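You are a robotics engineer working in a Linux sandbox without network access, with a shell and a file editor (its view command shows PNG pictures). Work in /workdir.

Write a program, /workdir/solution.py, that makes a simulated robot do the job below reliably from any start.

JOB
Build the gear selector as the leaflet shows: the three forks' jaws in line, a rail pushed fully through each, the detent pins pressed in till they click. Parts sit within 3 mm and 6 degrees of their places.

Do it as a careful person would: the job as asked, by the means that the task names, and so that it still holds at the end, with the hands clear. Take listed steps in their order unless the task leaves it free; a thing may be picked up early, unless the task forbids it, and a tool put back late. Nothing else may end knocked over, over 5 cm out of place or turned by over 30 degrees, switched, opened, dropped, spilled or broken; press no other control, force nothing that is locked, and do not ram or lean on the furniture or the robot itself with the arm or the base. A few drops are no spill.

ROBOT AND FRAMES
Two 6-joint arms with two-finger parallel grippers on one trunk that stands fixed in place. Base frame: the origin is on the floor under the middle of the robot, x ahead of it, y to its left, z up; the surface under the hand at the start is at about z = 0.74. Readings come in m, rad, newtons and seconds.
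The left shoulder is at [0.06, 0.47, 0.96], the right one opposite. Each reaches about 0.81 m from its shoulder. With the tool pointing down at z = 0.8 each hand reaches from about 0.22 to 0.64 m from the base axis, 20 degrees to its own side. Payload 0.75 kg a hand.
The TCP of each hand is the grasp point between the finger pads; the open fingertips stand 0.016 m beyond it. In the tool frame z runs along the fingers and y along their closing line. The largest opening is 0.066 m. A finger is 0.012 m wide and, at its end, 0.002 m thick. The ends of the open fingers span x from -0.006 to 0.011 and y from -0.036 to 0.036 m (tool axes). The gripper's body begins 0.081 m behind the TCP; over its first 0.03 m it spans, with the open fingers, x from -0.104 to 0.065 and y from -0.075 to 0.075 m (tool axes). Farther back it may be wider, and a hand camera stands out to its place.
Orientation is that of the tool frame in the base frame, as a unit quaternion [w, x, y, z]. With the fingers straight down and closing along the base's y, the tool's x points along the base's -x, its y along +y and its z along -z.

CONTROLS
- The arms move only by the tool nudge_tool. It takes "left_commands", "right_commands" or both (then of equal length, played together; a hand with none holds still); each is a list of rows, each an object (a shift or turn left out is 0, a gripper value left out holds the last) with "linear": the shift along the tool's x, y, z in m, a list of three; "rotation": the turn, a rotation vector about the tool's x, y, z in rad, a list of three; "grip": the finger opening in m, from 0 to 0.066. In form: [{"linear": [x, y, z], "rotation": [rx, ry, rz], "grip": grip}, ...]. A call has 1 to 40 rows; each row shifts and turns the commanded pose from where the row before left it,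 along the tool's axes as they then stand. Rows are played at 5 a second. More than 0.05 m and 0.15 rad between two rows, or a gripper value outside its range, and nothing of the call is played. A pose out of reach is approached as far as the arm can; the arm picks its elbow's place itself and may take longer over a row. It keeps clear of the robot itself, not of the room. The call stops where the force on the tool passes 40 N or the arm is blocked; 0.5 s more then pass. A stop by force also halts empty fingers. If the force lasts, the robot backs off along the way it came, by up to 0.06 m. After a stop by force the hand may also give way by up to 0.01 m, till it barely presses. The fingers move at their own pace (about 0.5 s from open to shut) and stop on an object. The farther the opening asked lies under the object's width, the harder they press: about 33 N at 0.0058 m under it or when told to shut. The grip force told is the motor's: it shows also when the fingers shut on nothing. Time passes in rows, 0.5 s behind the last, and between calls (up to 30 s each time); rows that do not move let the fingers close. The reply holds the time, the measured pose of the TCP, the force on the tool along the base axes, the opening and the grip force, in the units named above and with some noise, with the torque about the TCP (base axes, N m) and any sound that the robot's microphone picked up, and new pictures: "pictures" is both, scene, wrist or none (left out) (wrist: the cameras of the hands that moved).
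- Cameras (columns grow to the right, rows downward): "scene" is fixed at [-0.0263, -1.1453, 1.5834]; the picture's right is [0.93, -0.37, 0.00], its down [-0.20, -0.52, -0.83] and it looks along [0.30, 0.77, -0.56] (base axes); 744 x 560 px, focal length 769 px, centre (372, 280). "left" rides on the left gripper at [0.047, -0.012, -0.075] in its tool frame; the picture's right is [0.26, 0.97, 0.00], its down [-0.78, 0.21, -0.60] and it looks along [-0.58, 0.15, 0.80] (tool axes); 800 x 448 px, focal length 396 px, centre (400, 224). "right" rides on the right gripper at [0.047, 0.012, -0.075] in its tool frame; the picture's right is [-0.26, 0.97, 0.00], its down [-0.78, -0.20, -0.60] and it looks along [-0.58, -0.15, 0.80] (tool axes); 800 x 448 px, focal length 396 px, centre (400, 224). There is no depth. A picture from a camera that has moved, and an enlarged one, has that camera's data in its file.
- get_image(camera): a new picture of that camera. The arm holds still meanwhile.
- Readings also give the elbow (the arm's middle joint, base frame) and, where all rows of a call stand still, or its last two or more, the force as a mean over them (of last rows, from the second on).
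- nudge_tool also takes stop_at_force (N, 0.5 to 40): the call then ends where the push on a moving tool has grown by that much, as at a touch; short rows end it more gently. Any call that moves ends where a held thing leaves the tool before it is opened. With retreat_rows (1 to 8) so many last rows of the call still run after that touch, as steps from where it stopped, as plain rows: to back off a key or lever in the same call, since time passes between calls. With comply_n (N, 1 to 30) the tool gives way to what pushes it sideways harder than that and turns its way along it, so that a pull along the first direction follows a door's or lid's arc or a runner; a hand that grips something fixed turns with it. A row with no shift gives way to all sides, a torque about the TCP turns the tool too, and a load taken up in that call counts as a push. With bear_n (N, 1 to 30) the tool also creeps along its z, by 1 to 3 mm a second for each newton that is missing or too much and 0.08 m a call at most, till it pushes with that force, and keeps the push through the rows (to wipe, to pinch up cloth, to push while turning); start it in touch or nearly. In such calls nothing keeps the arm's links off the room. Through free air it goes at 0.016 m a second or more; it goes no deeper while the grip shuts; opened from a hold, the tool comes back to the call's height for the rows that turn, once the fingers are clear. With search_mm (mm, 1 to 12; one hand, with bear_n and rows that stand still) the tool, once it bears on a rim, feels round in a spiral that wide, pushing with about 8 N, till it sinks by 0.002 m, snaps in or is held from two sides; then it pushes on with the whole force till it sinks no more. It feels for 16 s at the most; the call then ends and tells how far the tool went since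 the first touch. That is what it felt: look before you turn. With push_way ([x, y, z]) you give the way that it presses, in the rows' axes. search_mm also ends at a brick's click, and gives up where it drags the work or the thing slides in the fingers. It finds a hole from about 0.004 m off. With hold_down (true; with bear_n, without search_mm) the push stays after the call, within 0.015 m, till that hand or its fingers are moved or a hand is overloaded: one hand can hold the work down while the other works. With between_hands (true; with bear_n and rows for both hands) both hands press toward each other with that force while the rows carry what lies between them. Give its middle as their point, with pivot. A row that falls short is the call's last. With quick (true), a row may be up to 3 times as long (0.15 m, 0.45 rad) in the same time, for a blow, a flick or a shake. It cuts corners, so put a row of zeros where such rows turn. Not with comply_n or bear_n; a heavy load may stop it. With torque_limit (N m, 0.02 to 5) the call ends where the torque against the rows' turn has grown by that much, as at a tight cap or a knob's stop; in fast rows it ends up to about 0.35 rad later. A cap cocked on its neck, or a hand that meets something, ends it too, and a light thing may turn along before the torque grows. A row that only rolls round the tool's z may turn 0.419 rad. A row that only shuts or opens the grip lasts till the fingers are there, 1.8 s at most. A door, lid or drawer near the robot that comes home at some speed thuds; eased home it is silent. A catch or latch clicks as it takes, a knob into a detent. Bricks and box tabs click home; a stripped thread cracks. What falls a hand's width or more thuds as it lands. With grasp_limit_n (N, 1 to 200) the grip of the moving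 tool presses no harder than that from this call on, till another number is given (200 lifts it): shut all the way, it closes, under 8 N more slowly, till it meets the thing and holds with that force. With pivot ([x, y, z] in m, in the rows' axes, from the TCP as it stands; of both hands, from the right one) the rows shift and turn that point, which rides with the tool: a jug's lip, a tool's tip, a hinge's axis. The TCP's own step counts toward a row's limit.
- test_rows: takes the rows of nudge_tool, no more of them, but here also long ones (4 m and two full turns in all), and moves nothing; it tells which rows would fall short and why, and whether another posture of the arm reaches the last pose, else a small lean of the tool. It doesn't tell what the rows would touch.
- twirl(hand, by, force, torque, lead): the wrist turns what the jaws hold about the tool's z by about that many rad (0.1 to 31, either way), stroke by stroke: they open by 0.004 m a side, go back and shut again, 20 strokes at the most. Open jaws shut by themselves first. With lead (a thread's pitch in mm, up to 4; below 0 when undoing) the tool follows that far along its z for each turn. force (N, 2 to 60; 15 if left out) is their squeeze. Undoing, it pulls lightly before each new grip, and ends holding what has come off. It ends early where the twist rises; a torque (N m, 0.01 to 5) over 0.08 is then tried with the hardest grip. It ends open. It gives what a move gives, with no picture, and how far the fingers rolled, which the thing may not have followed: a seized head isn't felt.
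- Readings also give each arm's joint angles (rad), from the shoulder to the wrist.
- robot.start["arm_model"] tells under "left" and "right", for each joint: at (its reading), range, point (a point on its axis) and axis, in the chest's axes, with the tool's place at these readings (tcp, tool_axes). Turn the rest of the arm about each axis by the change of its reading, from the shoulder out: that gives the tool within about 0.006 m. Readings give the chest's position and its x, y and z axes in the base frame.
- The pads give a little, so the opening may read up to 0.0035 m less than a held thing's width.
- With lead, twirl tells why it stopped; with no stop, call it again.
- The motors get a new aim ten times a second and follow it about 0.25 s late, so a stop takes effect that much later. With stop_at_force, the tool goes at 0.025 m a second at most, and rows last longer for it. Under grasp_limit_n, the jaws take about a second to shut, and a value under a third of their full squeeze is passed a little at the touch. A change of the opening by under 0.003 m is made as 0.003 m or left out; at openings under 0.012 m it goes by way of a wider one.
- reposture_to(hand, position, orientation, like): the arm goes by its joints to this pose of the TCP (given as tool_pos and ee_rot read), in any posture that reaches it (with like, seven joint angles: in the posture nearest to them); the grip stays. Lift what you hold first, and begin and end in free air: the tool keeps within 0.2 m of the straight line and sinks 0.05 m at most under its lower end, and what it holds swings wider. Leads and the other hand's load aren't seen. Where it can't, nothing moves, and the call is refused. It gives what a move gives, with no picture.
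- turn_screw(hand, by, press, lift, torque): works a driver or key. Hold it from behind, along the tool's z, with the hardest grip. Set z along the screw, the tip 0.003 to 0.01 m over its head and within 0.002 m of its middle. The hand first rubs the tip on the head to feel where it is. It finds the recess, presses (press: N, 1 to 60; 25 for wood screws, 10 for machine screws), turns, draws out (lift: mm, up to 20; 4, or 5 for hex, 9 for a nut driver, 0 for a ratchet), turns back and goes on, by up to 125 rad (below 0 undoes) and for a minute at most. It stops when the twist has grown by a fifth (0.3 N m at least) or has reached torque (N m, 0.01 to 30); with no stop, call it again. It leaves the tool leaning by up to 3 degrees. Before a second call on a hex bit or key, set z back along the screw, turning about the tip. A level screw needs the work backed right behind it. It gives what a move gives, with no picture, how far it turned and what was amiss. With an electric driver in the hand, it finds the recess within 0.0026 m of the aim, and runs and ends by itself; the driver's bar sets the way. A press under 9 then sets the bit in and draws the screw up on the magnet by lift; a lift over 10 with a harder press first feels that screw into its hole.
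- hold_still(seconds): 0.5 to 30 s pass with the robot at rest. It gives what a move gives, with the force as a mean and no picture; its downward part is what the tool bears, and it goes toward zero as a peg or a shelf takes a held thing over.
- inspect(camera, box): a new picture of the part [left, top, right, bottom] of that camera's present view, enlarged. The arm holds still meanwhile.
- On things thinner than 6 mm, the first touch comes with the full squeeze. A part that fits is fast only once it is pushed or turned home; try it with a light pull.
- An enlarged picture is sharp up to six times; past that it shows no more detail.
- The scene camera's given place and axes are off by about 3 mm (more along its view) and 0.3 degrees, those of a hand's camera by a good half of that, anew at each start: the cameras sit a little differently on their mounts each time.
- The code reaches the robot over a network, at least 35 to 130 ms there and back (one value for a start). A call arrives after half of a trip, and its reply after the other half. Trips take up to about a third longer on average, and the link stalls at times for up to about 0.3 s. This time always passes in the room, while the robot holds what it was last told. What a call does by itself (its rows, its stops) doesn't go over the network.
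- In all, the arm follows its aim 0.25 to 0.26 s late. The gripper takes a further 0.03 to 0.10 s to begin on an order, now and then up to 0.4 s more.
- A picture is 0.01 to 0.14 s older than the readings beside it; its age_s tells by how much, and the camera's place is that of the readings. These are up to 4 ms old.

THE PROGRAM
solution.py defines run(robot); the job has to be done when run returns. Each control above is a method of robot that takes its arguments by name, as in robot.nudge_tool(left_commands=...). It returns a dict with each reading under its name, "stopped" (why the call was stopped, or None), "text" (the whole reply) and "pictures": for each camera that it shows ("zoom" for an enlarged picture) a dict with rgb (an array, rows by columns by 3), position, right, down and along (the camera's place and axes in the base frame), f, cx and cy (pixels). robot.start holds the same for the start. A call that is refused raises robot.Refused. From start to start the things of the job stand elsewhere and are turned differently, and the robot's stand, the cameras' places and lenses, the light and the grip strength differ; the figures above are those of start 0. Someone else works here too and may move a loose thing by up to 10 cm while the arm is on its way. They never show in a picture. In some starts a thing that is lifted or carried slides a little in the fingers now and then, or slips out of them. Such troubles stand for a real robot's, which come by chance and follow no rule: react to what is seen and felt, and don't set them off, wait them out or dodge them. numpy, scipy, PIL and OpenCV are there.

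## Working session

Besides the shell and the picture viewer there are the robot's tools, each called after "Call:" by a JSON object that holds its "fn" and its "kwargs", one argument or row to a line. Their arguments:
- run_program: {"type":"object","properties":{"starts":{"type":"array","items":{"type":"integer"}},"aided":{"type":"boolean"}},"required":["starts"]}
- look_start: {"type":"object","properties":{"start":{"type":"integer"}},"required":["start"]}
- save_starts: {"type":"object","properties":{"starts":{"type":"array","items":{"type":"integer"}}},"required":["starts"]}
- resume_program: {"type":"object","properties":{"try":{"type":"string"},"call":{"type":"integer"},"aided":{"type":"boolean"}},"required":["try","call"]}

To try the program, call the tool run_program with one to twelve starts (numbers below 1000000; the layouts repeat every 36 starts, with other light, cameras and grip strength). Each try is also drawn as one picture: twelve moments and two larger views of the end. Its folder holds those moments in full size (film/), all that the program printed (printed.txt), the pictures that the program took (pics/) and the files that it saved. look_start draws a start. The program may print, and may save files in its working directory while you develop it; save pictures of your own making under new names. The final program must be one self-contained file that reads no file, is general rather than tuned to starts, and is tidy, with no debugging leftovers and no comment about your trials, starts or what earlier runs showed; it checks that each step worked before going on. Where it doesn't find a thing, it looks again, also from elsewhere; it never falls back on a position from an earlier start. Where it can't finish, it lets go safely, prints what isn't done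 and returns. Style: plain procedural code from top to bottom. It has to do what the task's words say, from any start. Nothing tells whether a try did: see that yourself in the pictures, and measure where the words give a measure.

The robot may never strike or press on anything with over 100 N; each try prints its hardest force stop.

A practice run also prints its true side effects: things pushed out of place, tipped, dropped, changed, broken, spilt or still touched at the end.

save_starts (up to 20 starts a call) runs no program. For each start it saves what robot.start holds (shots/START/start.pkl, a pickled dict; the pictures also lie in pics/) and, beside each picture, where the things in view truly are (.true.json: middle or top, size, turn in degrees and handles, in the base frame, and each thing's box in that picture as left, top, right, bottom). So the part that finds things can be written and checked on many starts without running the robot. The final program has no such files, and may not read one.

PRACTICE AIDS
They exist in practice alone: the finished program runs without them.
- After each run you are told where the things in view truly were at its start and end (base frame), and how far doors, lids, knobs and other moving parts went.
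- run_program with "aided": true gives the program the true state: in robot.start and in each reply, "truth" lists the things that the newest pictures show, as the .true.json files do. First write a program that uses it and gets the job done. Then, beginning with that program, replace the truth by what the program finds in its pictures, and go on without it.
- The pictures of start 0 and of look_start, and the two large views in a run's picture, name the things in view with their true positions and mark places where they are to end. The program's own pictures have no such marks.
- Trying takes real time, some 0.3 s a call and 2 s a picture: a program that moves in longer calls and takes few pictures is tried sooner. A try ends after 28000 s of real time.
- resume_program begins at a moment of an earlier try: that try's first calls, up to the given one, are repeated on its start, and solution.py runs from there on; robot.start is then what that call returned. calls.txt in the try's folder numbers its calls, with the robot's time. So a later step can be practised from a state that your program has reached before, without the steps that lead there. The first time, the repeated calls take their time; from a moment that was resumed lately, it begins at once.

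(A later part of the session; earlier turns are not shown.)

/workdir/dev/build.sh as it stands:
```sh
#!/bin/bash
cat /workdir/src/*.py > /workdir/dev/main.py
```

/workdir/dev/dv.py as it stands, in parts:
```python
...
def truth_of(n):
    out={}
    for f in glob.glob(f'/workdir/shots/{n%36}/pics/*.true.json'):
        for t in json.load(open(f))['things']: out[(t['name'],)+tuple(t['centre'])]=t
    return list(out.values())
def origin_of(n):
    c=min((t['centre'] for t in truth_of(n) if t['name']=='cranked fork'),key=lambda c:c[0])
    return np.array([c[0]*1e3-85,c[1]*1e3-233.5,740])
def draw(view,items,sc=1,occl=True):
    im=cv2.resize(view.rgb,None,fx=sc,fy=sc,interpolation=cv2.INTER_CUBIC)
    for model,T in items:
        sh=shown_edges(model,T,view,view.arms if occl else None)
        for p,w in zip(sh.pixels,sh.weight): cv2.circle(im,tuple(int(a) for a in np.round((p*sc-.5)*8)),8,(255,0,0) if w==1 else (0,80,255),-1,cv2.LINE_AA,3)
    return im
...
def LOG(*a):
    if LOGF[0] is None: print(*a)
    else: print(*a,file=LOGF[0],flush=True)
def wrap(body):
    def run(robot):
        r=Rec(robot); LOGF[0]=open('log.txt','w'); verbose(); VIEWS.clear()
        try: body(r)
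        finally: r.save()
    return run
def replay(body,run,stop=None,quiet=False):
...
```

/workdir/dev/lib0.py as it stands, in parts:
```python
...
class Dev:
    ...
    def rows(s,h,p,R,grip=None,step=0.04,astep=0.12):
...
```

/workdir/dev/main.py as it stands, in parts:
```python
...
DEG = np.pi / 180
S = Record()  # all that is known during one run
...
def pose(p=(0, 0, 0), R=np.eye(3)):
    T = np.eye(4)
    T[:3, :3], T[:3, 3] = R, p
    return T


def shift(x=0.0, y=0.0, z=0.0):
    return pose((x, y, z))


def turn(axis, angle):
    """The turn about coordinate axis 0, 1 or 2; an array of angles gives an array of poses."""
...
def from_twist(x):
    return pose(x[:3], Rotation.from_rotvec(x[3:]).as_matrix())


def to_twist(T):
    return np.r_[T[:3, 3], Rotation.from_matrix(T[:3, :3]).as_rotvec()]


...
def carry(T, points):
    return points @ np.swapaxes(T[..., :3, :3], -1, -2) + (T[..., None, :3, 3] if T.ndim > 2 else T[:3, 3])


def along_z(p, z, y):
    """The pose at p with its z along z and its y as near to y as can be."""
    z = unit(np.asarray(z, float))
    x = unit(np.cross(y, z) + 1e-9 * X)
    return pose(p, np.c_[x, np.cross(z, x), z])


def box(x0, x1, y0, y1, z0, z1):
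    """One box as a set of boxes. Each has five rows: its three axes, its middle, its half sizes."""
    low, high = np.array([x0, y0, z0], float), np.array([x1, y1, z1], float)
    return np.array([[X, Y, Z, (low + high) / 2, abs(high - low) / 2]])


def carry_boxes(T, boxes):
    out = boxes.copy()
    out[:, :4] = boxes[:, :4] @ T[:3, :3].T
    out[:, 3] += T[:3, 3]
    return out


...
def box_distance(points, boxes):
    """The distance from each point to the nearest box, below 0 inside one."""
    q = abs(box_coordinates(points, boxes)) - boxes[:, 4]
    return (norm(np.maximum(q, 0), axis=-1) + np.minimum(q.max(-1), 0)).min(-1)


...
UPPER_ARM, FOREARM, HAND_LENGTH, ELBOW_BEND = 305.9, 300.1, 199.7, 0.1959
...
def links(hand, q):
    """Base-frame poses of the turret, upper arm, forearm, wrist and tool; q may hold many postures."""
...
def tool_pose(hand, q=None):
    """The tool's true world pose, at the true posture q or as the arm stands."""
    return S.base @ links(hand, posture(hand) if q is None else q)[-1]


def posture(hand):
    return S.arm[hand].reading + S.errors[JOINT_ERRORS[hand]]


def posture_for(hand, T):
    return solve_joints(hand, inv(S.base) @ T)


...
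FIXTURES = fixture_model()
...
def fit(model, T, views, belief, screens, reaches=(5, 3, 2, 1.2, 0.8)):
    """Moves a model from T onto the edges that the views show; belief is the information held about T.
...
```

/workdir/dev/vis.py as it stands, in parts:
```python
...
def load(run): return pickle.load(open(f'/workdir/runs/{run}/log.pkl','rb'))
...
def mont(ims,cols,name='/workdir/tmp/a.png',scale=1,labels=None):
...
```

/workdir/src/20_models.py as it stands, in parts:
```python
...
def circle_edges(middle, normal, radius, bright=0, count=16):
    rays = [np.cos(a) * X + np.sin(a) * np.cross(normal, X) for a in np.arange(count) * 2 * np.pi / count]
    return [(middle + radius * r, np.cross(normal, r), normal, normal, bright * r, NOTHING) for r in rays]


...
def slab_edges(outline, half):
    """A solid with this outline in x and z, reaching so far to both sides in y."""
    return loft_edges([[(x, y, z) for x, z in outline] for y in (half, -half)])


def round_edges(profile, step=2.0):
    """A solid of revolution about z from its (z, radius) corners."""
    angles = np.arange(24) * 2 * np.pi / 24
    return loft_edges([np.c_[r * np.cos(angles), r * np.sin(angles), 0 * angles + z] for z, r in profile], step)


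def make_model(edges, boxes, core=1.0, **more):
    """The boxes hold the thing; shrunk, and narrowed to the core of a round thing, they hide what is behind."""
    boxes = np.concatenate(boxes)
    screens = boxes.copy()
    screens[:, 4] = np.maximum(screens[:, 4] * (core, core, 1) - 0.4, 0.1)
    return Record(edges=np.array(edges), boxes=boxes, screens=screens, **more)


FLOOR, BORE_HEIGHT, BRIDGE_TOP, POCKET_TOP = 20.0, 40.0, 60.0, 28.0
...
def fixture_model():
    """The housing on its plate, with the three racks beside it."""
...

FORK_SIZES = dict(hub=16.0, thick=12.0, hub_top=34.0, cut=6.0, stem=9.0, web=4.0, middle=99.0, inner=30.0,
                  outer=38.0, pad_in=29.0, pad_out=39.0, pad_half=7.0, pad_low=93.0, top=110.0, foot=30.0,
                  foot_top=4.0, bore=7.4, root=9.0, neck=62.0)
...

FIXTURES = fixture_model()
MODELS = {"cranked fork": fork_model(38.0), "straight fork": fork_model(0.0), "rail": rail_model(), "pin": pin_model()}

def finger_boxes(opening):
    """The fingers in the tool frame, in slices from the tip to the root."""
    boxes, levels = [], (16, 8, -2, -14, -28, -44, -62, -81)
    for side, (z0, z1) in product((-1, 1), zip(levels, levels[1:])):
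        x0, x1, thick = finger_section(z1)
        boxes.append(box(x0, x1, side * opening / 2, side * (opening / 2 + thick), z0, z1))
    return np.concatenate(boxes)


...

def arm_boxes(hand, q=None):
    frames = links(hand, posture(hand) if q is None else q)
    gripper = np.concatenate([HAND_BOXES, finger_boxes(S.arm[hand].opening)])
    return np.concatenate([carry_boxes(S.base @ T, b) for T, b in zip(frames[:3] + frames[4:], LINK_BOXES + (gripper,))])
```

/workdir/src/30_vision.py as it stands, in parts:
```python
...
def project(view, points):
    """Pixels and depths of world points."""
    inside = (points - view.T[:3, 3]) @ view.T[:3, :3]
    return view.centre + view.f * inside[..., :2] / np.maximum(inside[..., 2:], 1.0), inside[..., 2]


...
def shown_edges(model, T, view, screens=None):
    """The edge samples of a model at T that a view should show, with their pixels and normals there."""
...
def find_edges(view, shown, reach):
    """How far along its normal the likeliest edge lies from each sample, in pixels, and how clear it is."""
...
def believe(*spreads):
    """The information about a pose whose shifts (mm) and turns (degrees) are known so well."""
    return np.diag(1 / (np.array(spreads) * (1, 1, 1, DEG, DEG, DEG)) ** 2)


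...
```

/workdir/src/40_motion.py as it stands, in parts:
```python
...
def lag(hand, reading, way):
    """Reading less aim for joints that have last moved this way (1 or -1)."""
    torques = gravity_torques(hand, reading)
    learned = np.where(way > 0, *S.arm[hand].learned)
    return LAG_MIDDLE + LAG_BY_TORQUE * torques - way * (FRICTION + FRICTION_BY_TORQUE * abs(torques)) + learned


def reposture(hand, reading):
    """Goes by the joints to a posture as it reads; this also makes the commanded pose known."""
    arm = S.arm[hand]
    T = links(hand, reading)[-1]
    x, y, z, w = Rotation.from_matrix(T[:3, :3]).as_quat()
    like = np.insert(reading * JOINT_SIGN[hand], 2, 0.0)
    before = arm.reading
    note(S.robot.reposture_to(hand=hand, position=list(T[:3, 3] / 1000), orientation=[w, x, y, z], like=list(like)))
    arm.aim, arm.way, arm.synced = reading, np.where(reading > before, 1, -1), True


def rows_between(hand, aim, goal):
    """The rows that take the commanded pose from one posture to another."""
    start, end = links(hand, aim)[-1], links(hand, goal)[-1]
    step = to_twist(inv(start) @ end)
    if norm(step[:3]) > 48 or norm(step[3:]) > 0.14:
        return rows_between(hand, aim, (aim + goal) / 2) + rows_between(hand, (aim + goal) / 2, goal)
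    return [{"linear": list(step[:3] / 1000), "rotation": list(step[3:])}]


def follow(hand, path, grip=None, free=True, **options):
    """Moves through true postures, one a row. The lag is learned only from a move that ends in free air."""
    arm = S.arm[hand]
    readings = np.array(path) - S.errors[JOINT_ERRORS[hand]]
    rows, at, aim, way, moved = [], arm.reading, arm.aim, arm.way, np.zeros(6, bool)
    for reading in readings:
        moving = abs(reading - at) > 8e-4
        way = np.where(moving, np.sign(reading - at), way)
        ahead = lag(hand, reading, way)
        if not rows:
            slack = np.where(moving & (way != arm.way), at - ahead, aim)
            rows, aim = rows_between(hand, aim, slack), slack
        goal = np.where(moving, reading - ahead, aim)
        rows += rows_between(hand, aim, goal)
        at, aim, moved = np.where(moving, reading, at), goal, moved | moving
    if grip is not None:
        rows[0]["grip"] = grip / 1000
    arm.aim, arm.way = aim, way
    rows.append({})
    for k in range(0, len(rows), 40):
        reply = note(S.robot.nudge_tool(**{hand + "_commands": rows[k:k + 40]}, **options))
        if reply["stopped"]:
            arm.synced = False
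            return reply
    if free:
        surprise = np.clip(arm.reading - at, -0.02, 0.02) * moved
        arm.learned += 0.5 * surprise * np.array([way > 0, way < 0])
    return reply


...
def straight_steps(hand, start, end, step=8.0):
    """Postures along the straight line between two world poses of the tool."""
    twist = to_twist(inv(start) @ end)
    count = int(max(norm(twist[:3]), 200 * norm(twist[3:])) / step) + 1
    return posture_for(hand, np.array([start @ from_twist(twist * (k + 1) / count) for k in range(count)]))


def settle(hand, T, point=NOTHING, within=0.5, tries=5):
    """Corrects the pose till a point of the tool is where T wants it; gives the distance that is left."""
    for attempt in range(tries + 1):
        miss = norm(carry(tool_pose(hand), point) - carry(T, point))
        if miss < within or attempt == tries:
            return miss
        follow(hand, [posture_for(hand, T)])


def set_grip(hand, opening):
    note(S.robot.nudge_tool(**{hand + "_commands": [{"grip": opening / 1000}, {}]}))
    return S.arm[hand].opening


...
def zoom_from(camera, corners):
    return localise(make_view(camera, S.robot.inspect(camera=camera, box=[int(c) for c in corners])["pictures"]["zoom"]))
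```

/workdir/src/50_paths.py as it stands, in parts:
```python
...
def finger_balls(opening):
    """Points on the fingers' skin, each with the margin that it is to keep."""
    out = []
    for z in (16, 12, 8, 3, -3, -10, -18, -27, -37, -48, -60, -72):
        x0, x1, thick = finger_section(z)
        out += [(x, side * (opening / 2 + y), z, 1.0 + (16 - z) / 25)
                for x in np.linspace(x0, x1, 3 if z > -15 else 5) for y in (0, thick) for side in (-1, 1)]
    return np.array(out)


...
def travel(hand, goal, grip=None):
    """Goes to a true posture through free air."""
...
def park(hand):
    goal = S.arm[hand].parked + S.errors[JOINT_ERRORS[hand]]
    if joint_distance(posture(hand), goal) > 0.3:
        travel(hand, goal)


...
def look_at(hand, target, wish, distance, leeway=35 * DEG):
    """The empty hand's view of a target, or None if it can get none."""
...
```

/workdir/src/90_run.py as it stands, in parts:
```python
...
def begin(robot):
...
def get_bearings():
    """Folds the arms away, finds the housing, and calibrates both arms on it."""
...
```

```bash
cd /workdir/src && python3 - <<'E'
s=open('20_models.py').read()
i=s.index("def finger_boxes")
s=s[:i]+'''# A finger's section at some z of the tool: its x from and to, and its two faces beyond the opening.
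FINGER_PROFILE = np.array([(-72, -21, 22, 8, 30), (-46, -28, 30, 6, 30), (-33, -23, 21, 5, 25), (-20, -17, 17.5, 3.5, 18),
                           (0, -9, 13, 0.5, 8), (16, -3, 9.5, 0, 3)])
HAND_BOXES = np.concatenate([box(-19, 19, -76, 76, -98, -72), box(19, 63, -27, 27, -96, -72), box(-107, -35, -22, 22, -136, -96),
                             box(-35, 15, -22, 22, -131, -98), box(-32, 32, -32, 32, -225, -131)])
LINK_BOXES = (box(-70, 70, -70, 70, -130, 30), box(-45, 45, -45, 45, 0, UPPER_ARM + 20), box(-32, 32, -32, 32, -20, FOREARM))


def finger_section(z):
    return [np.interp(z, FINGER_PROFILE[:, 0], column) for column in FINGER_PROFILE[:, 1:].T]


def finger_boxes(opening):
    """The fingers in the tool frame, in slices from the tip to the root."""
    boxes, levels = [], (16, 10, 3, -5, -14, -24, -35, -48, -72)
    for side, (z0, z1) in product((-1, 1), zip(levels, levels[1:])):
        x0, x1, inner, outer = finger_section(max(z1, -46))
        boxes.append(box(x0, x1, side * (opening / 2 + inner - 1), side * (opening / 2 + outer), z0, z1))
    return np.concatenate(boxes)


'''+s[s.index("def arm_boxes"):]
open('20_models.py','w').write(s)
s=open('50_paths.py').read()
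s=s.replace("""        x0, x1, thick = finger_section(z)""","""        x0, x1, inner, outer = finger_section(z)""").replace("for y in (0, thick)","for y in (inner, outer)").replace("-37, -48, -60, -72","-36, -46, -58, -70")
open('50_paths.py','w').write(s)
s=open('40_motion.py').read()
s=s.replace('''    arm.aim, arm.way, arm.synced = reading,''','''    arm.command, arm.aim, arm.way, arm.synced = T, reading,''')
i=s.index("def rows_between"); j=s.index("def follow")
s=s[:i]+'''def rows_to(hand, aim):
    """The rows that take the commanded pose on to a posture. The robot keeps four decimals of each."""
    arm = S.arm[hand]
    step = to_twist(inv(arm.command) @ links(hand, aim)[-1])
    if (norm(step[:3]) > 48 or norm(step[3:]) > 0.14) and abs(aim - arm.aim).max() > 0.01:
        return rows_to(hand, (arm.aim + aim) / 2) + rows_to(hand, aim)
    step = np.r_[step[:3].round(1), step[3:].round(4)]
    arm.command, arm.aim = arm.command @ from_twist(step), aim
    return [{"linear": list(step[:3] / 1000), "rotation": list(step[3:])}]


'''+s[j:]
i=s.index("    rows, at, aim, way, moved"); j=s.index("    rows.append({})")
s=s[:i]+'''    rows, at, moved = [], arm.reading, np.zeros(6, bool)
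    for reading in readings:
        moving = abs(reading - at) > 8e-4
        way = np.where(moving, np.sign(reading - at), arm.way)
        ahead = lag(hand, reading, way)
        if not rows and way[1] != arm.way[1]:
            rows += rows_to(hand, np.where(way != arm.way, at - ahead, arm.aim))
        rows += rows_to(hand, np.where(moving, reading - ahead, arm.aim))
        at, arm.way, moved = np.where(moving, reading, at), way, moved | moving
    if grip is not None:
        rows[0]["grip"] = grip / 1000
'''+s[j:]
s=s.replace("np.array([way > 0, way < 0])","np.array([arm.way > 0, arm.way < 0])")
i=s.index("def settle"); j=s.index("def set_grip")
s=s[:i]+'''def creep(hand, start, end, step=3.0, **options):
    """Goes straight from one pose to another in single steps, each put right by how the last came out."""
    for q in straight_steps(hand, start, end, step):
        reply = follow(hand, [q], **options)
        if reply["stopped"]:
            break
    return reply


'''+s[j:]
open('40_motion.py','w').write(s)
E
/workdir/dev/build.sh; cat >> /workdir/dev/dv.py <<'E'
def truth_parts(things,origin):
    out=[]
    for t in things:
        c=np.array(t['centre'])*1e3-origin; yaw=t['yaw']*DEG; d=np.array([np.cos(yaw),np.sin(yaw),0]); n=t['name']
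        if n=='cranked fork': out.append(Record(kind=n,T=pose(c)@turn(2,yaw+np.pi/2)@shift(-27.1,0,-55)))
        elif n=='straight fork':
            T=pose(c)@turn(2,yaw+np.pi/2)@shift(z=-55)
            out.append(Record(kind=n,T=T,tilt=t['tilt']))
        elif n=='shift rail':
            if c[2]<8.4: d[2]=0.0145
            out.append(Record(kind='rail',T=along_z(c,-d,np.cross(Z,d))@shift(z=-112.5)))
        elif n=='detent pin': out.append(Record(kind='pin',T=along_z(c,d,np.cross(Z,d))@shift(z=-14)))
    for p in out: p.done=False
    return out
def zoom_on(camera,view,model,T,pad=12):
    u,z=project(view,carry(T,model.edges[:,0])); m=pad*view.f/np.median(z)
    lo=np.maximum(u.min(0)-m,0); hi=np.minimum(u.max(0)+m,view.size)
    return M.zoom_from(camera,[*lo,*hi])
E
cat > /workdir/dev/x3.py <<'E'
from dv import *
def body(robot):
    begin(robot); get_bearings(); n=4
    S.parts=truth_parts(truth_of(n),origin_of(n)); S.shots=[]
    S.leaflet=None
    def pick(kind,k): return sorted([p for p in S.parts if p.kind==kind],key=lambda p:p.T[0,3])[k]
    for hand,part,dirs,dist in(('left',pick('cranked fork',0),[(-1,0,.3),(-1,.6,.5),(-.3,1,.5),(-.2,.2,1),(-1,-.5,.6)],210),('left',pick('straight fork',0),[(-1,1,.4),(-1,0,.6),(0,1,.6),(-.2,.2,1)],210),
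        ('left',pick('pin',1),[(0,0,1),(.7,.7,.8),(.3,-.3,1),(-.3,.6,.8)],170),('right',pick('rail',0),[(0,0,1),(-.6,-.5,1)],260)):
        if hand=='right': park('left')
        for d in dirs:
            v=look_at(hand,carry(part.T,MODELS[part.kind].middle),np.array(d,float),dist)
            if v is None: continue
            z=zoom_on(hand,v,MODELS[part.kind],part.T); S.shots.append((part,z))
            if part.kind=='rail':
                for zz in(15,205):
                    u,_=project(v,carry(part.T,np.array([0,0,zz]))); S.shots.append((part,M.zoom_from(hand,[*np.maximum(u-(70,40),0),*np.minimum(u+(70,40),v.size)])))
    park('left')
    for k,(h,T) in enumerate((('right',pose((0,-170,60),np.diag([-1.,1,-1]))@turn(2,-50*DEG)@turn(1,-20*DEG)),('right',pose((-38,-60,190),np.diag([-1.,1,-1]))),('right',pose((38,20,180),np.diag([-1.,1,-1]))@turn(1,-30*DEG)))):
        travel(h,posture_for(h,shift(z=24)@T)); E=[]
        for i in range(8):
            G=shift(z=21-3*i)@T; follow(h,[posture_for(h,G)]); E.append(tool_pose(h)[:3,3]-G[:3,3])
        LOG('creep',np.array(E).T.round(1))
E
cat > /workdir/solution.py <<'E'
import sys; sys.path.insert(0,'/workdir/dev')
import dv, x3
run=dv.wrap(x3.body)
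E
```

```text
(no output)
```

Call:
{"fn": "run_program", "kwargs": {
  "starts": [4]
}}

```text
start 4: the program ran to its end; ended at 246 s after 108 calls; force stops 0; side effects: none; picture: runs/013_start4/film.png
truly, at the start (base frame, m): cranked fork middle [0.505, 0.176, 0.799], turned 0.0 degrees; straight fork middle [0.422, 0.275, 0.795], turned -45.0 degrees; cranked fork middle [0.565, 0.176, 0.799], turned 0.0 degrees; shift rail middle [0.538, -0.146, 0.749], turned -95.0 degrees; shift rail middle [0.404, -0.327, 0.747], turned -113.0 degrees; shift rail middle [0.604, -0.049, 0.747], turned -82.0 degrees; detent pin middle [0.305, 0.135, 0.749], turned 137.0 degrees; detent pin middle [0.652, 0.19, 0.749], turned -91.0 degrees; detent pin middle [0.277, 0.236, 0.749], turned -44.0 degrees
truly, at the end (base frame, m): cranked fork middle [0.505, 0.176, 0.799], turned 0.0 degrees; straight fork middle [0.422, 0.275, 0.795], turned -45.0 degrees; cranked fork middle [0.565, 0.176, 0.799], turned 0.0 degrees; shift rail middle [0.538, -0.146, 0.749], turned -95.0 degrees; shift rail middle [0.404, -0.327, 0.747], turned -113.0 degrees; shift rail middle [0.604, -0.049, 0.747], turned -82.0 degrees; detent pin middle [0.305, 0.135, 0.749], turned 137.0 degrees; detent pin middle [0.652, 0.19, 0.749], turned -91.0 degrees; detent pin middle [0.277, 0.236, 0.749], turned -44.0 degrees; leaflet middle [0.786, -0.16, 0.873], turned -103.0 degrees
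```

```bash
cd /workdir/runs; d=$(ls | tail -1); tail -n +14 $d/log.txt | cut -c1-60 | paste - - ; cd ../dev; cat > t14.py <<'E'
from dv import *
import x3
r=replay(x3.body,'013',quiet=True)
pickle.dump((S.shots,S.parts),open('/workdir/tmp/shots13.pkl','wb'))
ims=[]
for part,v in S.shots:
    res=fit(MODELS[part.kind],part.T,[v],believe(3,3,.3,.3,.3,3) if 'fork' in part.kind else believe(2,2,2,3,3,1),FIXTURES.screens)
    ims.append(draw(v,[(MODELS[part.kind],res.T)]))
print([i.shape for i in ims])
mont(ims[:9],3,scale=0.8)
E
python3 t14.py
```

```text
view 13 left q 0.65 n 255 corr 0.7mm 0.04deg	view 14 left q 0.56 n 226 corr 0.3mm 0.03deg
view 15 left q 0.65 n 590 corr 0.6mm 0.02deg	view 16 left q 0.52 n 230 corr 0.6mm 0.07deg
view 17 left q 0.69 n 1174 corr 0.3mm 0.05deg	view 18 left q 0.53 n 471 corr 0.5mm 0.03deg
view 19 left q 0.70 n 793 corr 0.3mm 0.06deg	view 20 left q 0.51 n 221 corr 0.8mm 0.05deg
view 21 left q 0.63 n 193 corr 1.0mm 0.05deg	view 22 left q 0.55 n 194 corr 0.8mm 0.04deg
view 23 left q 0.66 n 497 corr 0.8mm 0.06deg	view 24 left q 0.61 n 433 corr 0.5mm 0.03deg
view 25 left q 0.73 n 234 corr 0.6mm 0.07deg	view 26 left q 0.65 n 199 corr 0.2mm 0.07deg
view 27 left q 0.67 n 923 corr 0.7mm 0.06deg	view 28 left q 0.58 n 724 corr 0.7mm 0.07deg
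view 29 left q 0.69 n 184 corr 0.9mm 0.09deg	view 30 left q 0.57 n 188 corr 0.2mm 0.02deg
view 31 left q 0.75 n 263 corr 0.3mm 0.01deg	view 32 left q 0.00 n 0 corr 0.0mm 0.00deg
view 33 left q 0.75 n 173 corr 0.1mm 0.03deg	view 34 left q 0.00 n 0 corr 0.0mm 0.00deg
view 35 left q 0.97 n 69 corr 0.1mm 0.03deg	view 36 left q 0.00 n 0 corr 0.0mm 0.00deg
view 37 left q 0.66 n 1371 corr 0.1mm 0.05deg	view 38 left q 0.73 n 25 corr 0.0mm 0.00deg
view 39 right q 0.71 n 46 corr 0.0mm 0.00deg	view 40 right q 0.69 n 40 corr 0.0mm 0.00deg
view 41 right q 0.00 n 0 corr 0.0mm 0.00deg	view 42 right q 0.00 n 0 corr 0.0mm 0.00deg
view 43 right q 0.61 n 251 corr 0.7mm 0.09deg	view 44 right q 0.66 n 63 corr 0.2mm 0.02deg
view 45 right q 0.00 n 0 corr 0.0mm 0.00deg	view 46 right q 0.43 n 49 corr 0.0mm 0.00deg
creep [[ 0.5 -0.9 -0.2  0.5 -0.1 -0.  -0.   0.5]	 [ 1.2  0.2 -0.1 -0.3  0.1 -1.3  0.9 -0.1]
 [ 0.4 -0.9 -0.   1.2  0.2 -1.5  0.7  0.8]]	creep [[-1.  -0.2 -0.7 -1.7  1.1  0.2 -0.  -0.7]
 [ 0.9  0.3 -1.1 -0.2  0.3  0.7  0.5 -0.2]	 [ 0.5  0.4 -1.5 -0.9  1.2  0.  -0.5 -1.4]]
creep [[ 0.5  0.6  0.5 -0.7  0.3 -0.4  0.7  0.8]	 [ 0.6  0.1  0.   0.3 -0.4  0.7  0.1 -0.4]
 [ 0.9  0.6 -0.4 -0.4 -0.1  0.4  0.3  1.7]]	
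[(448, 800, 3), (448, 800, 3), (448, 800, 3), (448, 800, 3), (448, 800, 3), (448, 800, 3), (448, 800, 3), (448, 800, 3), (448, 800, 3), (448, 800, 3), (448, 800, 3), (448, 800, 3), (448, 800, 3), (448, 800, 3), (448, 800, 3), (448, 800, 3), (448, 800, 3), (448, 800, 3), (448, 800, 3)]
```

View /workdir/tmp/a.png

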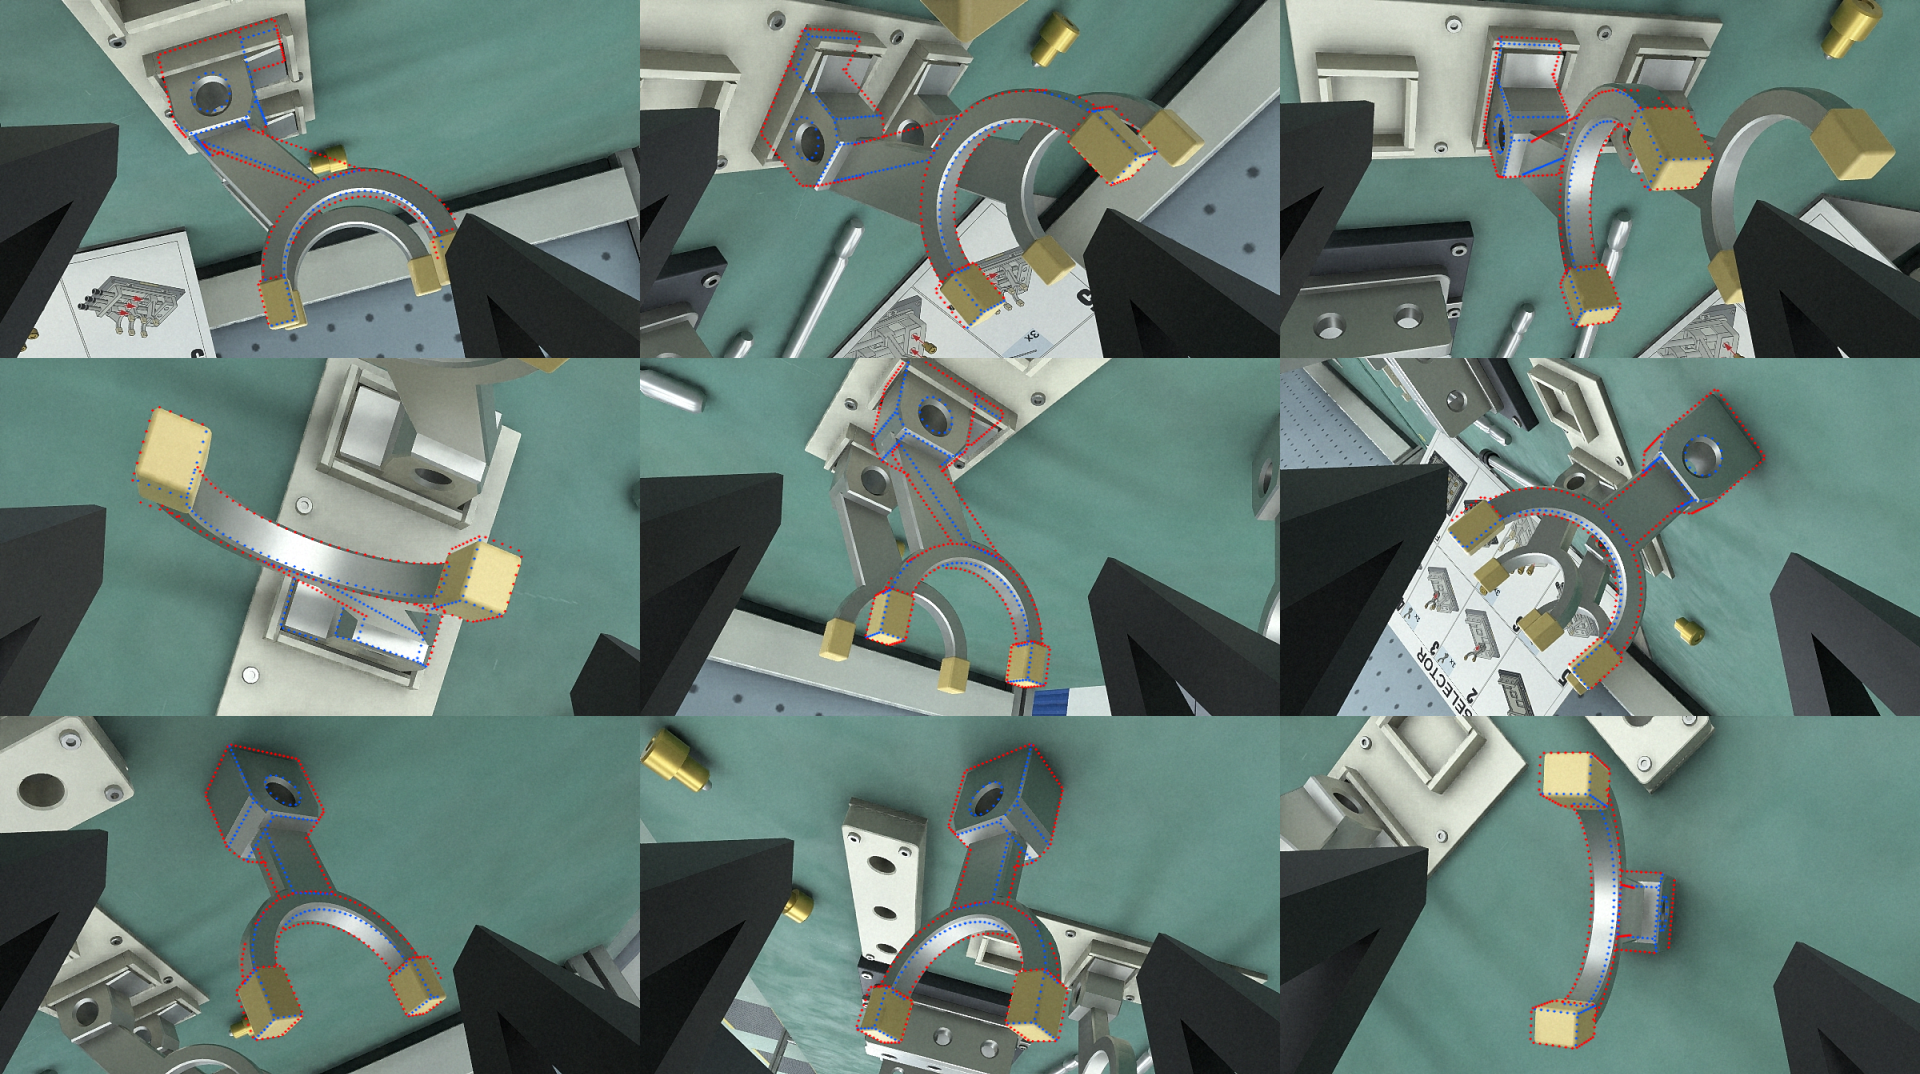

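```bash
cd /workdir/dev; cat >> dv.py <<'E'
def ortho(v,T,x0,x1,z0,z1,y=0,sc=6,step=5,gamma=0.8):
    a,b=np.meshgrid(np.arange(x0,x1,1/sc),np.arange(z1,z0,-1/sc)); u,_=project(v,carry(T,np.dstack([a,0*a+y,b])))
    im=cv2.remap(np.uint8(255*(v.rgb/255)**gamma),(u[...,0]-.5).astype('f'),(u[...,1]-.5).astype('f'),cv2.INTER_CUBIC)
    for x in range(x0,x1,step):
        for z in range(z1,z0,-step): cv2.circle(im,((x-x0)*sc,(z1-z)*sc),2 if x%10==0 and z%10==0 else 1,(255,0,0),-1)
    for x in range(x0,x1,10): cv2.putText(im,str(x),((x-x0)*sc,12),0,.45,(255,255,0))
    for z in range(z1,z0,-10): cv2.putText(im,str(z),(0,(z1-z)*sc),0,.45,(255,255,0))
    return im
E
cat > t15.py <<'E'
from dv import *
shots,parts=pickle.load(open('/workdir/tmp/shots13.pkl','rb'))
ims=[]
def side(v,T): return np.sign(carry(inv(T),v.T[:3,3])[1])
p,v=shots[0]; T=pose((85,206.4,4.1))@turn(2,90*DEG); ims.append(ortho(v,T,-20,80,-10,120,4*side(v,T),sc=5))
p,v=shots[5]; T=fit(MODELS[p.kind],p.T,[s[1] for s in shots[5:9]],believe(3,3,.1,.1,.1,3),FIXTURES.screens).T; print(to_twist(inv(p.T)@T)); ims.append(ortho(v,T,-50,50,-10,120,4*side(v,T),sc=5)); ims.append(ortho(v,T,-50,50,-10,120,12*side(v,T),sc=5))
def facing(v,T):
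    e=v.T[:3,3]-T[:3,3]; return along_z(T[:3,3],T[:3,2],e)
p,v=shots[9]; T=fit(MODELS[p.kind],p.T,[s[1] for s in shots[9:13]],believe(2,2,2,3,3,1),FIXTURES.screens).T; print(to_twist(inv(p.T)@T))
a=ortho(v,facing(v,T),-20,20,-10,40,0,sc=12,step=5)
p,v=shots[13]; T=fit(MODELS[p.kind],p.T,[s[1] for s in shots[13:]],believe(2,2,2,3,3,1),FIXTURES.screens).T; print(to_twist(inv(p.T)@T))
b=ortho(shots[14][1],facing(v,T),-20,20,-10,40,0,sc=12); c=ortho(shots[15][1],facing(v,T),-20,20,180,230,0,sc=12)
mont(ims+[a,b,c],3)
E
python3 t15.py
```

```text
[ 1.9   1.55 -0.04  0.   -0.    0.01]
[-0.12 -1.25  1.82  0.01 -0.01 -0.  ]
[ 1.61 -0.68  1.59  0.01  0.   -0.01]
```

View /workdir/tmp/a.png

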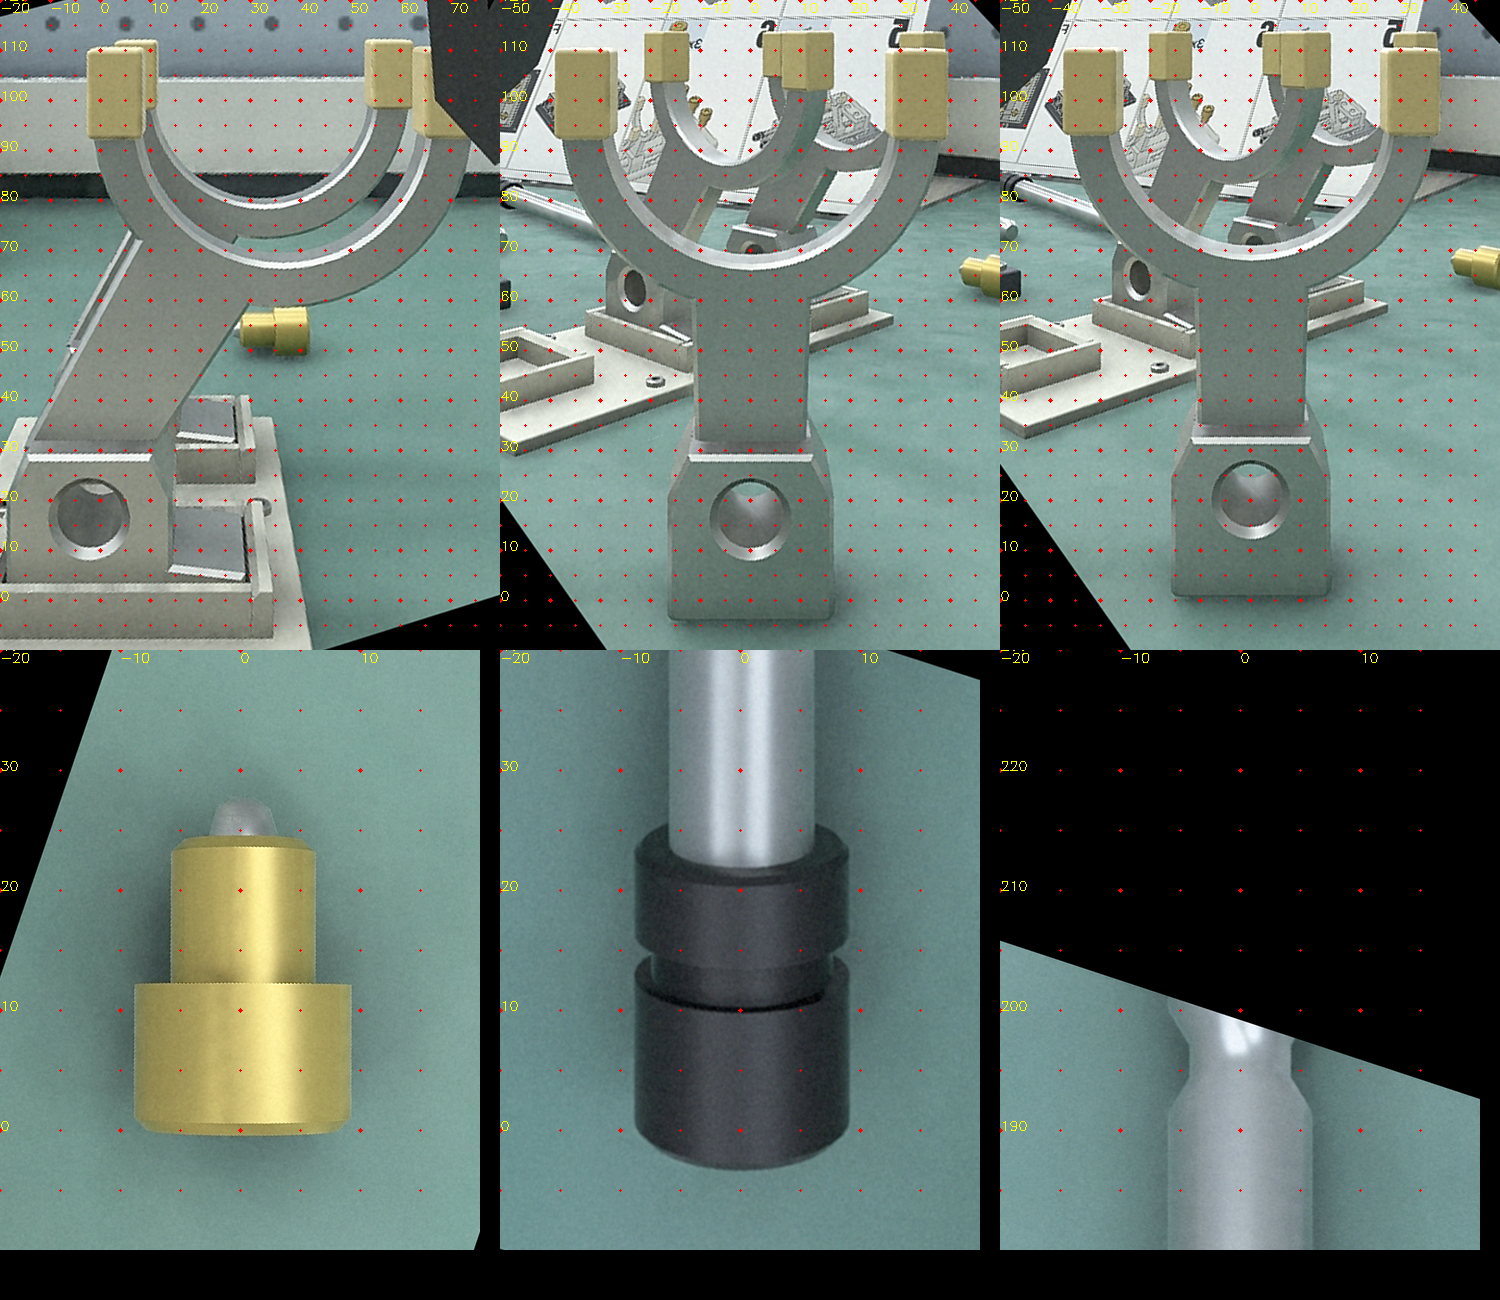

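```bash
cd /workdir/src && python3 - <<'E'
s=open('20_models.py').read()
i=s.index("FORK_SIZES ="); j=s.index("FIXTURES = fixture_model()")
s=s[:i]+'''FORK_SIZES = dict(hub=15.9, thick=11.9, hub_top=31.8, low=22.0, cut=12.0, web=4.0, middle=96.0, inner=30.0,
                  outer=38.0, pad_in=27.5, pad_out=38.8, pad_half=6.0, pad_low=92.0, top=109.8, foot=31.0,
                  foot_top=7.0, bore=7.6, root=11.2, a0=-11.0, a1=9.5, b0=14.0, b1=31.5)


def fork_model(crank, **changes):
    """Origin under the hub, y along the bore, z up; the jaws stand crank mm towards x."""
    d = Record(**dict(FORK_SIZES, **changes))
    edges = slab_edges([(-d.hub, 0), (d.hub, 0), (d.hub, d.low), (d.cut, d.hub_top), (-d.cut, d.hub_top), (-d.hub, d.low)], d.thick)
    boxes = [box(-d.hub, d.hub, -d.thick, d.thick, 0, d.low), box(-d.cut, d.cut, -d.thick, d.thick, d.low, d.hub_top)]
    for side in (-1, 1):
        edges += circle_edges(np.array([0, side * d.thick, BORE_HEIGHT - FLOOR]), side * Y, d.bore)
        x0, x1 = sorted((crank + side * d.pad_in, crank + side * d.pad_out))
        edges += slab_edges([(x0, d.pad_low), (x1, d.pad_low), (x1, d.top), (x0, d.top)], d.pad_half)
        boxes.append(box(x0, x1, -d.pad_half, d.pad_half, d.pad_low, d.top))
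    arc = np.linspace(-84, 84, 13) * DEG
    edges += slab_edges([(crank + r * np.sin(a), d.middle - r * np.cos(a))
                         for r, angles in ((d.outer, arc), (d.inner, arc[::-1])) for a in angles], d.web)
    for a in arc[1::2]:
        boxes.append(carry_boxes(shift(crank, 0, d.middle) @ turn(1, -a), box(-8, 8, -d.web, d.web, -d.outer, -d.inner)))
    if crank:
        edges += slab_edges([(d.a0, d.hub_top), (d.b0, d.hub_top), (d.b1, 59), (d.a1, 72)], d.web)
        edges += slab_edges([(d.hub, 0), (d.foot, 0), (d.foot, d.foot_top), (d.hub, d.foot_top)], d.thick)
        boxes += [carry_boxes(shift(1.5, 0, 32) @ turn(1, 30 * DEG), box(-11, 11, -d.web, d.web, -5, 38)),
                  box(d.hub, d.foot, -d.thick, d.thick, 0, d.foot_top)]
    else:
        edges += slab_edges([(-d.root, d.hub_top), (d.root, d.hub_top), (d.root, 61), (-d.root, 61)], d.web)
        boxes.append(box(-d.root, d.root, -d.web, d.web, d.hub_top, 62))
    edges = np.array(edges)
    open_air = [box_distance(edges[:, 0] + edges[:, k], np.concatenate(boxes)) > 0.1 for k in (2, 3)]
    return make_model(edges[open_air[0] & open_air[1]], boxes, crank=crank, round=False, middle=np.array([crank / 2, 0, 55]))


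RAIL_LENGTH, KNOB_LENGTH, PIN_LENGTH, HEAD_LENGTH = 225.0, 25.0, 27.5, 12.0


def rail_model():
    """Origin at the knob's free end, z towards the tip."""
    profile = [(0, 7.5), (1.5, 9), (KNOB_LENGTH - 1, 9), (KNOB_LENGTH, 8), (KNOB_LENGTH, 6), (191.5, 6), (194.5, 4.2), (198.5, 4.2),
               (201.5, 6), (RAIL_LENGTH - 6, 6), (RAIL_LENGTH, 3.5)]
    return make_model(round_edges(profile, 3.0), [box(-9, 9, -9, 9, 0, KNOB_LENGTH), box(-6, 6, -6, 6, KNOB_LENGTH, RAIL_LENGTH)],
                      core=0.75, round=True, middle=RAIL_LENGTH / 2 * Z)


def pin_model():
    """Origin on top of the head, z towards the tip."""
    profile = [(0, 8), (1, 9), (HEAD_LENGTH, 9), (HEAD_LENGTH, 6), (23.5, 6), (24.5, 5)]
    return make_model(round_edges(profile, 1.0), [box(-9, 9, -9, 9, 0, HEAD_LENGTH), box(-6, 6, -6, 6, HEAD_LENGTH, PIN_LENGTH - 2)],
                      core=0.75, round=True, middle=10.0 * Z)


'''+s[j:]
open('20_models.py','w').write(s)
E
/workdir/dev/build.sh; cd ../dev; sed -i 's/233.5,740/235.7,740/; s/shift(-27.1,0,-55)/shift(-30.5,0,-55)/' dv.py; cat > t16.py <<'E'
from dv import *
shots,parts=pickle.load(open('/workdir/tmp/shots13.pkl','rb'))
P=dict(FORK_SIZES); groups=[(38.,[s[1] for s in shots[:5]],pose((85,205.2,4.1))@turn(2,90*DEG)),(0.,[s[1] for s in shots[5:9]],shots[5][0].T@shift(1.9,1.5))]
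def poses(P):
    global groups
    groups=[(c,V,fit(fork_model(c,**P),T,V,believe(3,3,.05,.05,.05,3),FIXTURES.screens,(2,1.2,.8)).T) for c,V,T in groups]
def score(P):
    s=0
    for c,V,T in groups:
        m=fork_model(c,**P)
        for v in V:
            sh=shown_edges(m,T,v,np.concatenate([FIXTURES.screens,v.arms])); off,cl=find_edges(v,sh,max(3,1.5*np.median(sh.scale)))
            s+=(sh.weight*cl*np.exp(-.5*(off/sh.scale/.4)**2)).sum()/sh.weight.sum()
    return s/9
poses(P); best=score(P); print(best)
for st in(1,.5,.25):
    for k in P:
        for sg in(1,-1):
            while 1:
                Q=dict(P); Q[k]+=sg*st; s=score(Q)
                if s>best+4e-4: best,P=s,Q
                else: break
    poses(P); best=score(P); print(best,{k:round(v,2) for k,v in P.items()})
print([to_twist(g[2]) for g in groups])
ims=[draw(v,[(fork_model(c,**P),T)]) for c,V,T in groups for v in V[:2]]
ims+=[draw(shots[k][1],[]) for k in(16,18)]
mont(ims,2)
E
time python3 t16.py
```

```text
0.37642769166743506
0.4390348559697522 {'hub': 15.9, 'thick': 11.9, 'hub_top': 32.8, 'low': 24.0, 'cut': 12.0, 'web': 5.0, 'middle': 97.0, 'inner': 30.0, 'outer': 38.0, 'pad_in': 28.5, 'pad_out': 38.8, 'pad_half': 6.0, 'pad_low': 93.0, 'top': 109.8, 'foot': 31.0, 'foot_top': 7.0, 'bore': 7.6, 'root': 11.2, 'a0': -12.0, 'a1': 9.5, 'b0': 13.0, 'b1': 31.5}
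0.48482739299220995 {'hub': 15.9, 'thick': 11.4, 'hub_top': 32.3, 'low': 24.0, 'cut': 12.0, 'web': 5.0, 'middle': 96.5, 'inner': 30.0, 'outer': 38.0, 'pad_in': 28.0, 'pad_out': 38.8, 'pad_half': 6.0, 'pad_low': 92.5, 'top': 110.3, 'foot': 31.0, 'foot_top': 7.5, 'bore': 7.6, 'root': 10.7, 'a0': -12.0, 'a1': 9.5, 'b0': 12.5, 'b1': 31.5}
0.4928465620183277 {'hub': 15.9, 'thick': 11.4, 'hub_top': 32.3, 'low': 24.0, 'cut': 12.0, 'web': 5.0, 'middle': 96.5, 'inner': 30.0, 'outer': 38.0, 'pad_in': 28.25, 'pad_out': 38.8, 'pad_half': 6.0, 'pad_low': 92.75, 'top': 110.3, 'foot': 31.0, 'foot_top': 7.5, 'bore': 7.85, 'root': 10.7, 'a0': -12.0, 'a1': 9.5, 'b0': 12.5, 'b1': 31.25}
[array([ 85.8 , 204.91,   4.05,  -0.  ,   0.  ,   1.57]), array([  2.37, 334.81,   0.02,   0.  ,   0.  ,   0.79])]
real	0m20.735s
user	0m18.744s
sys	0m2.187s
```

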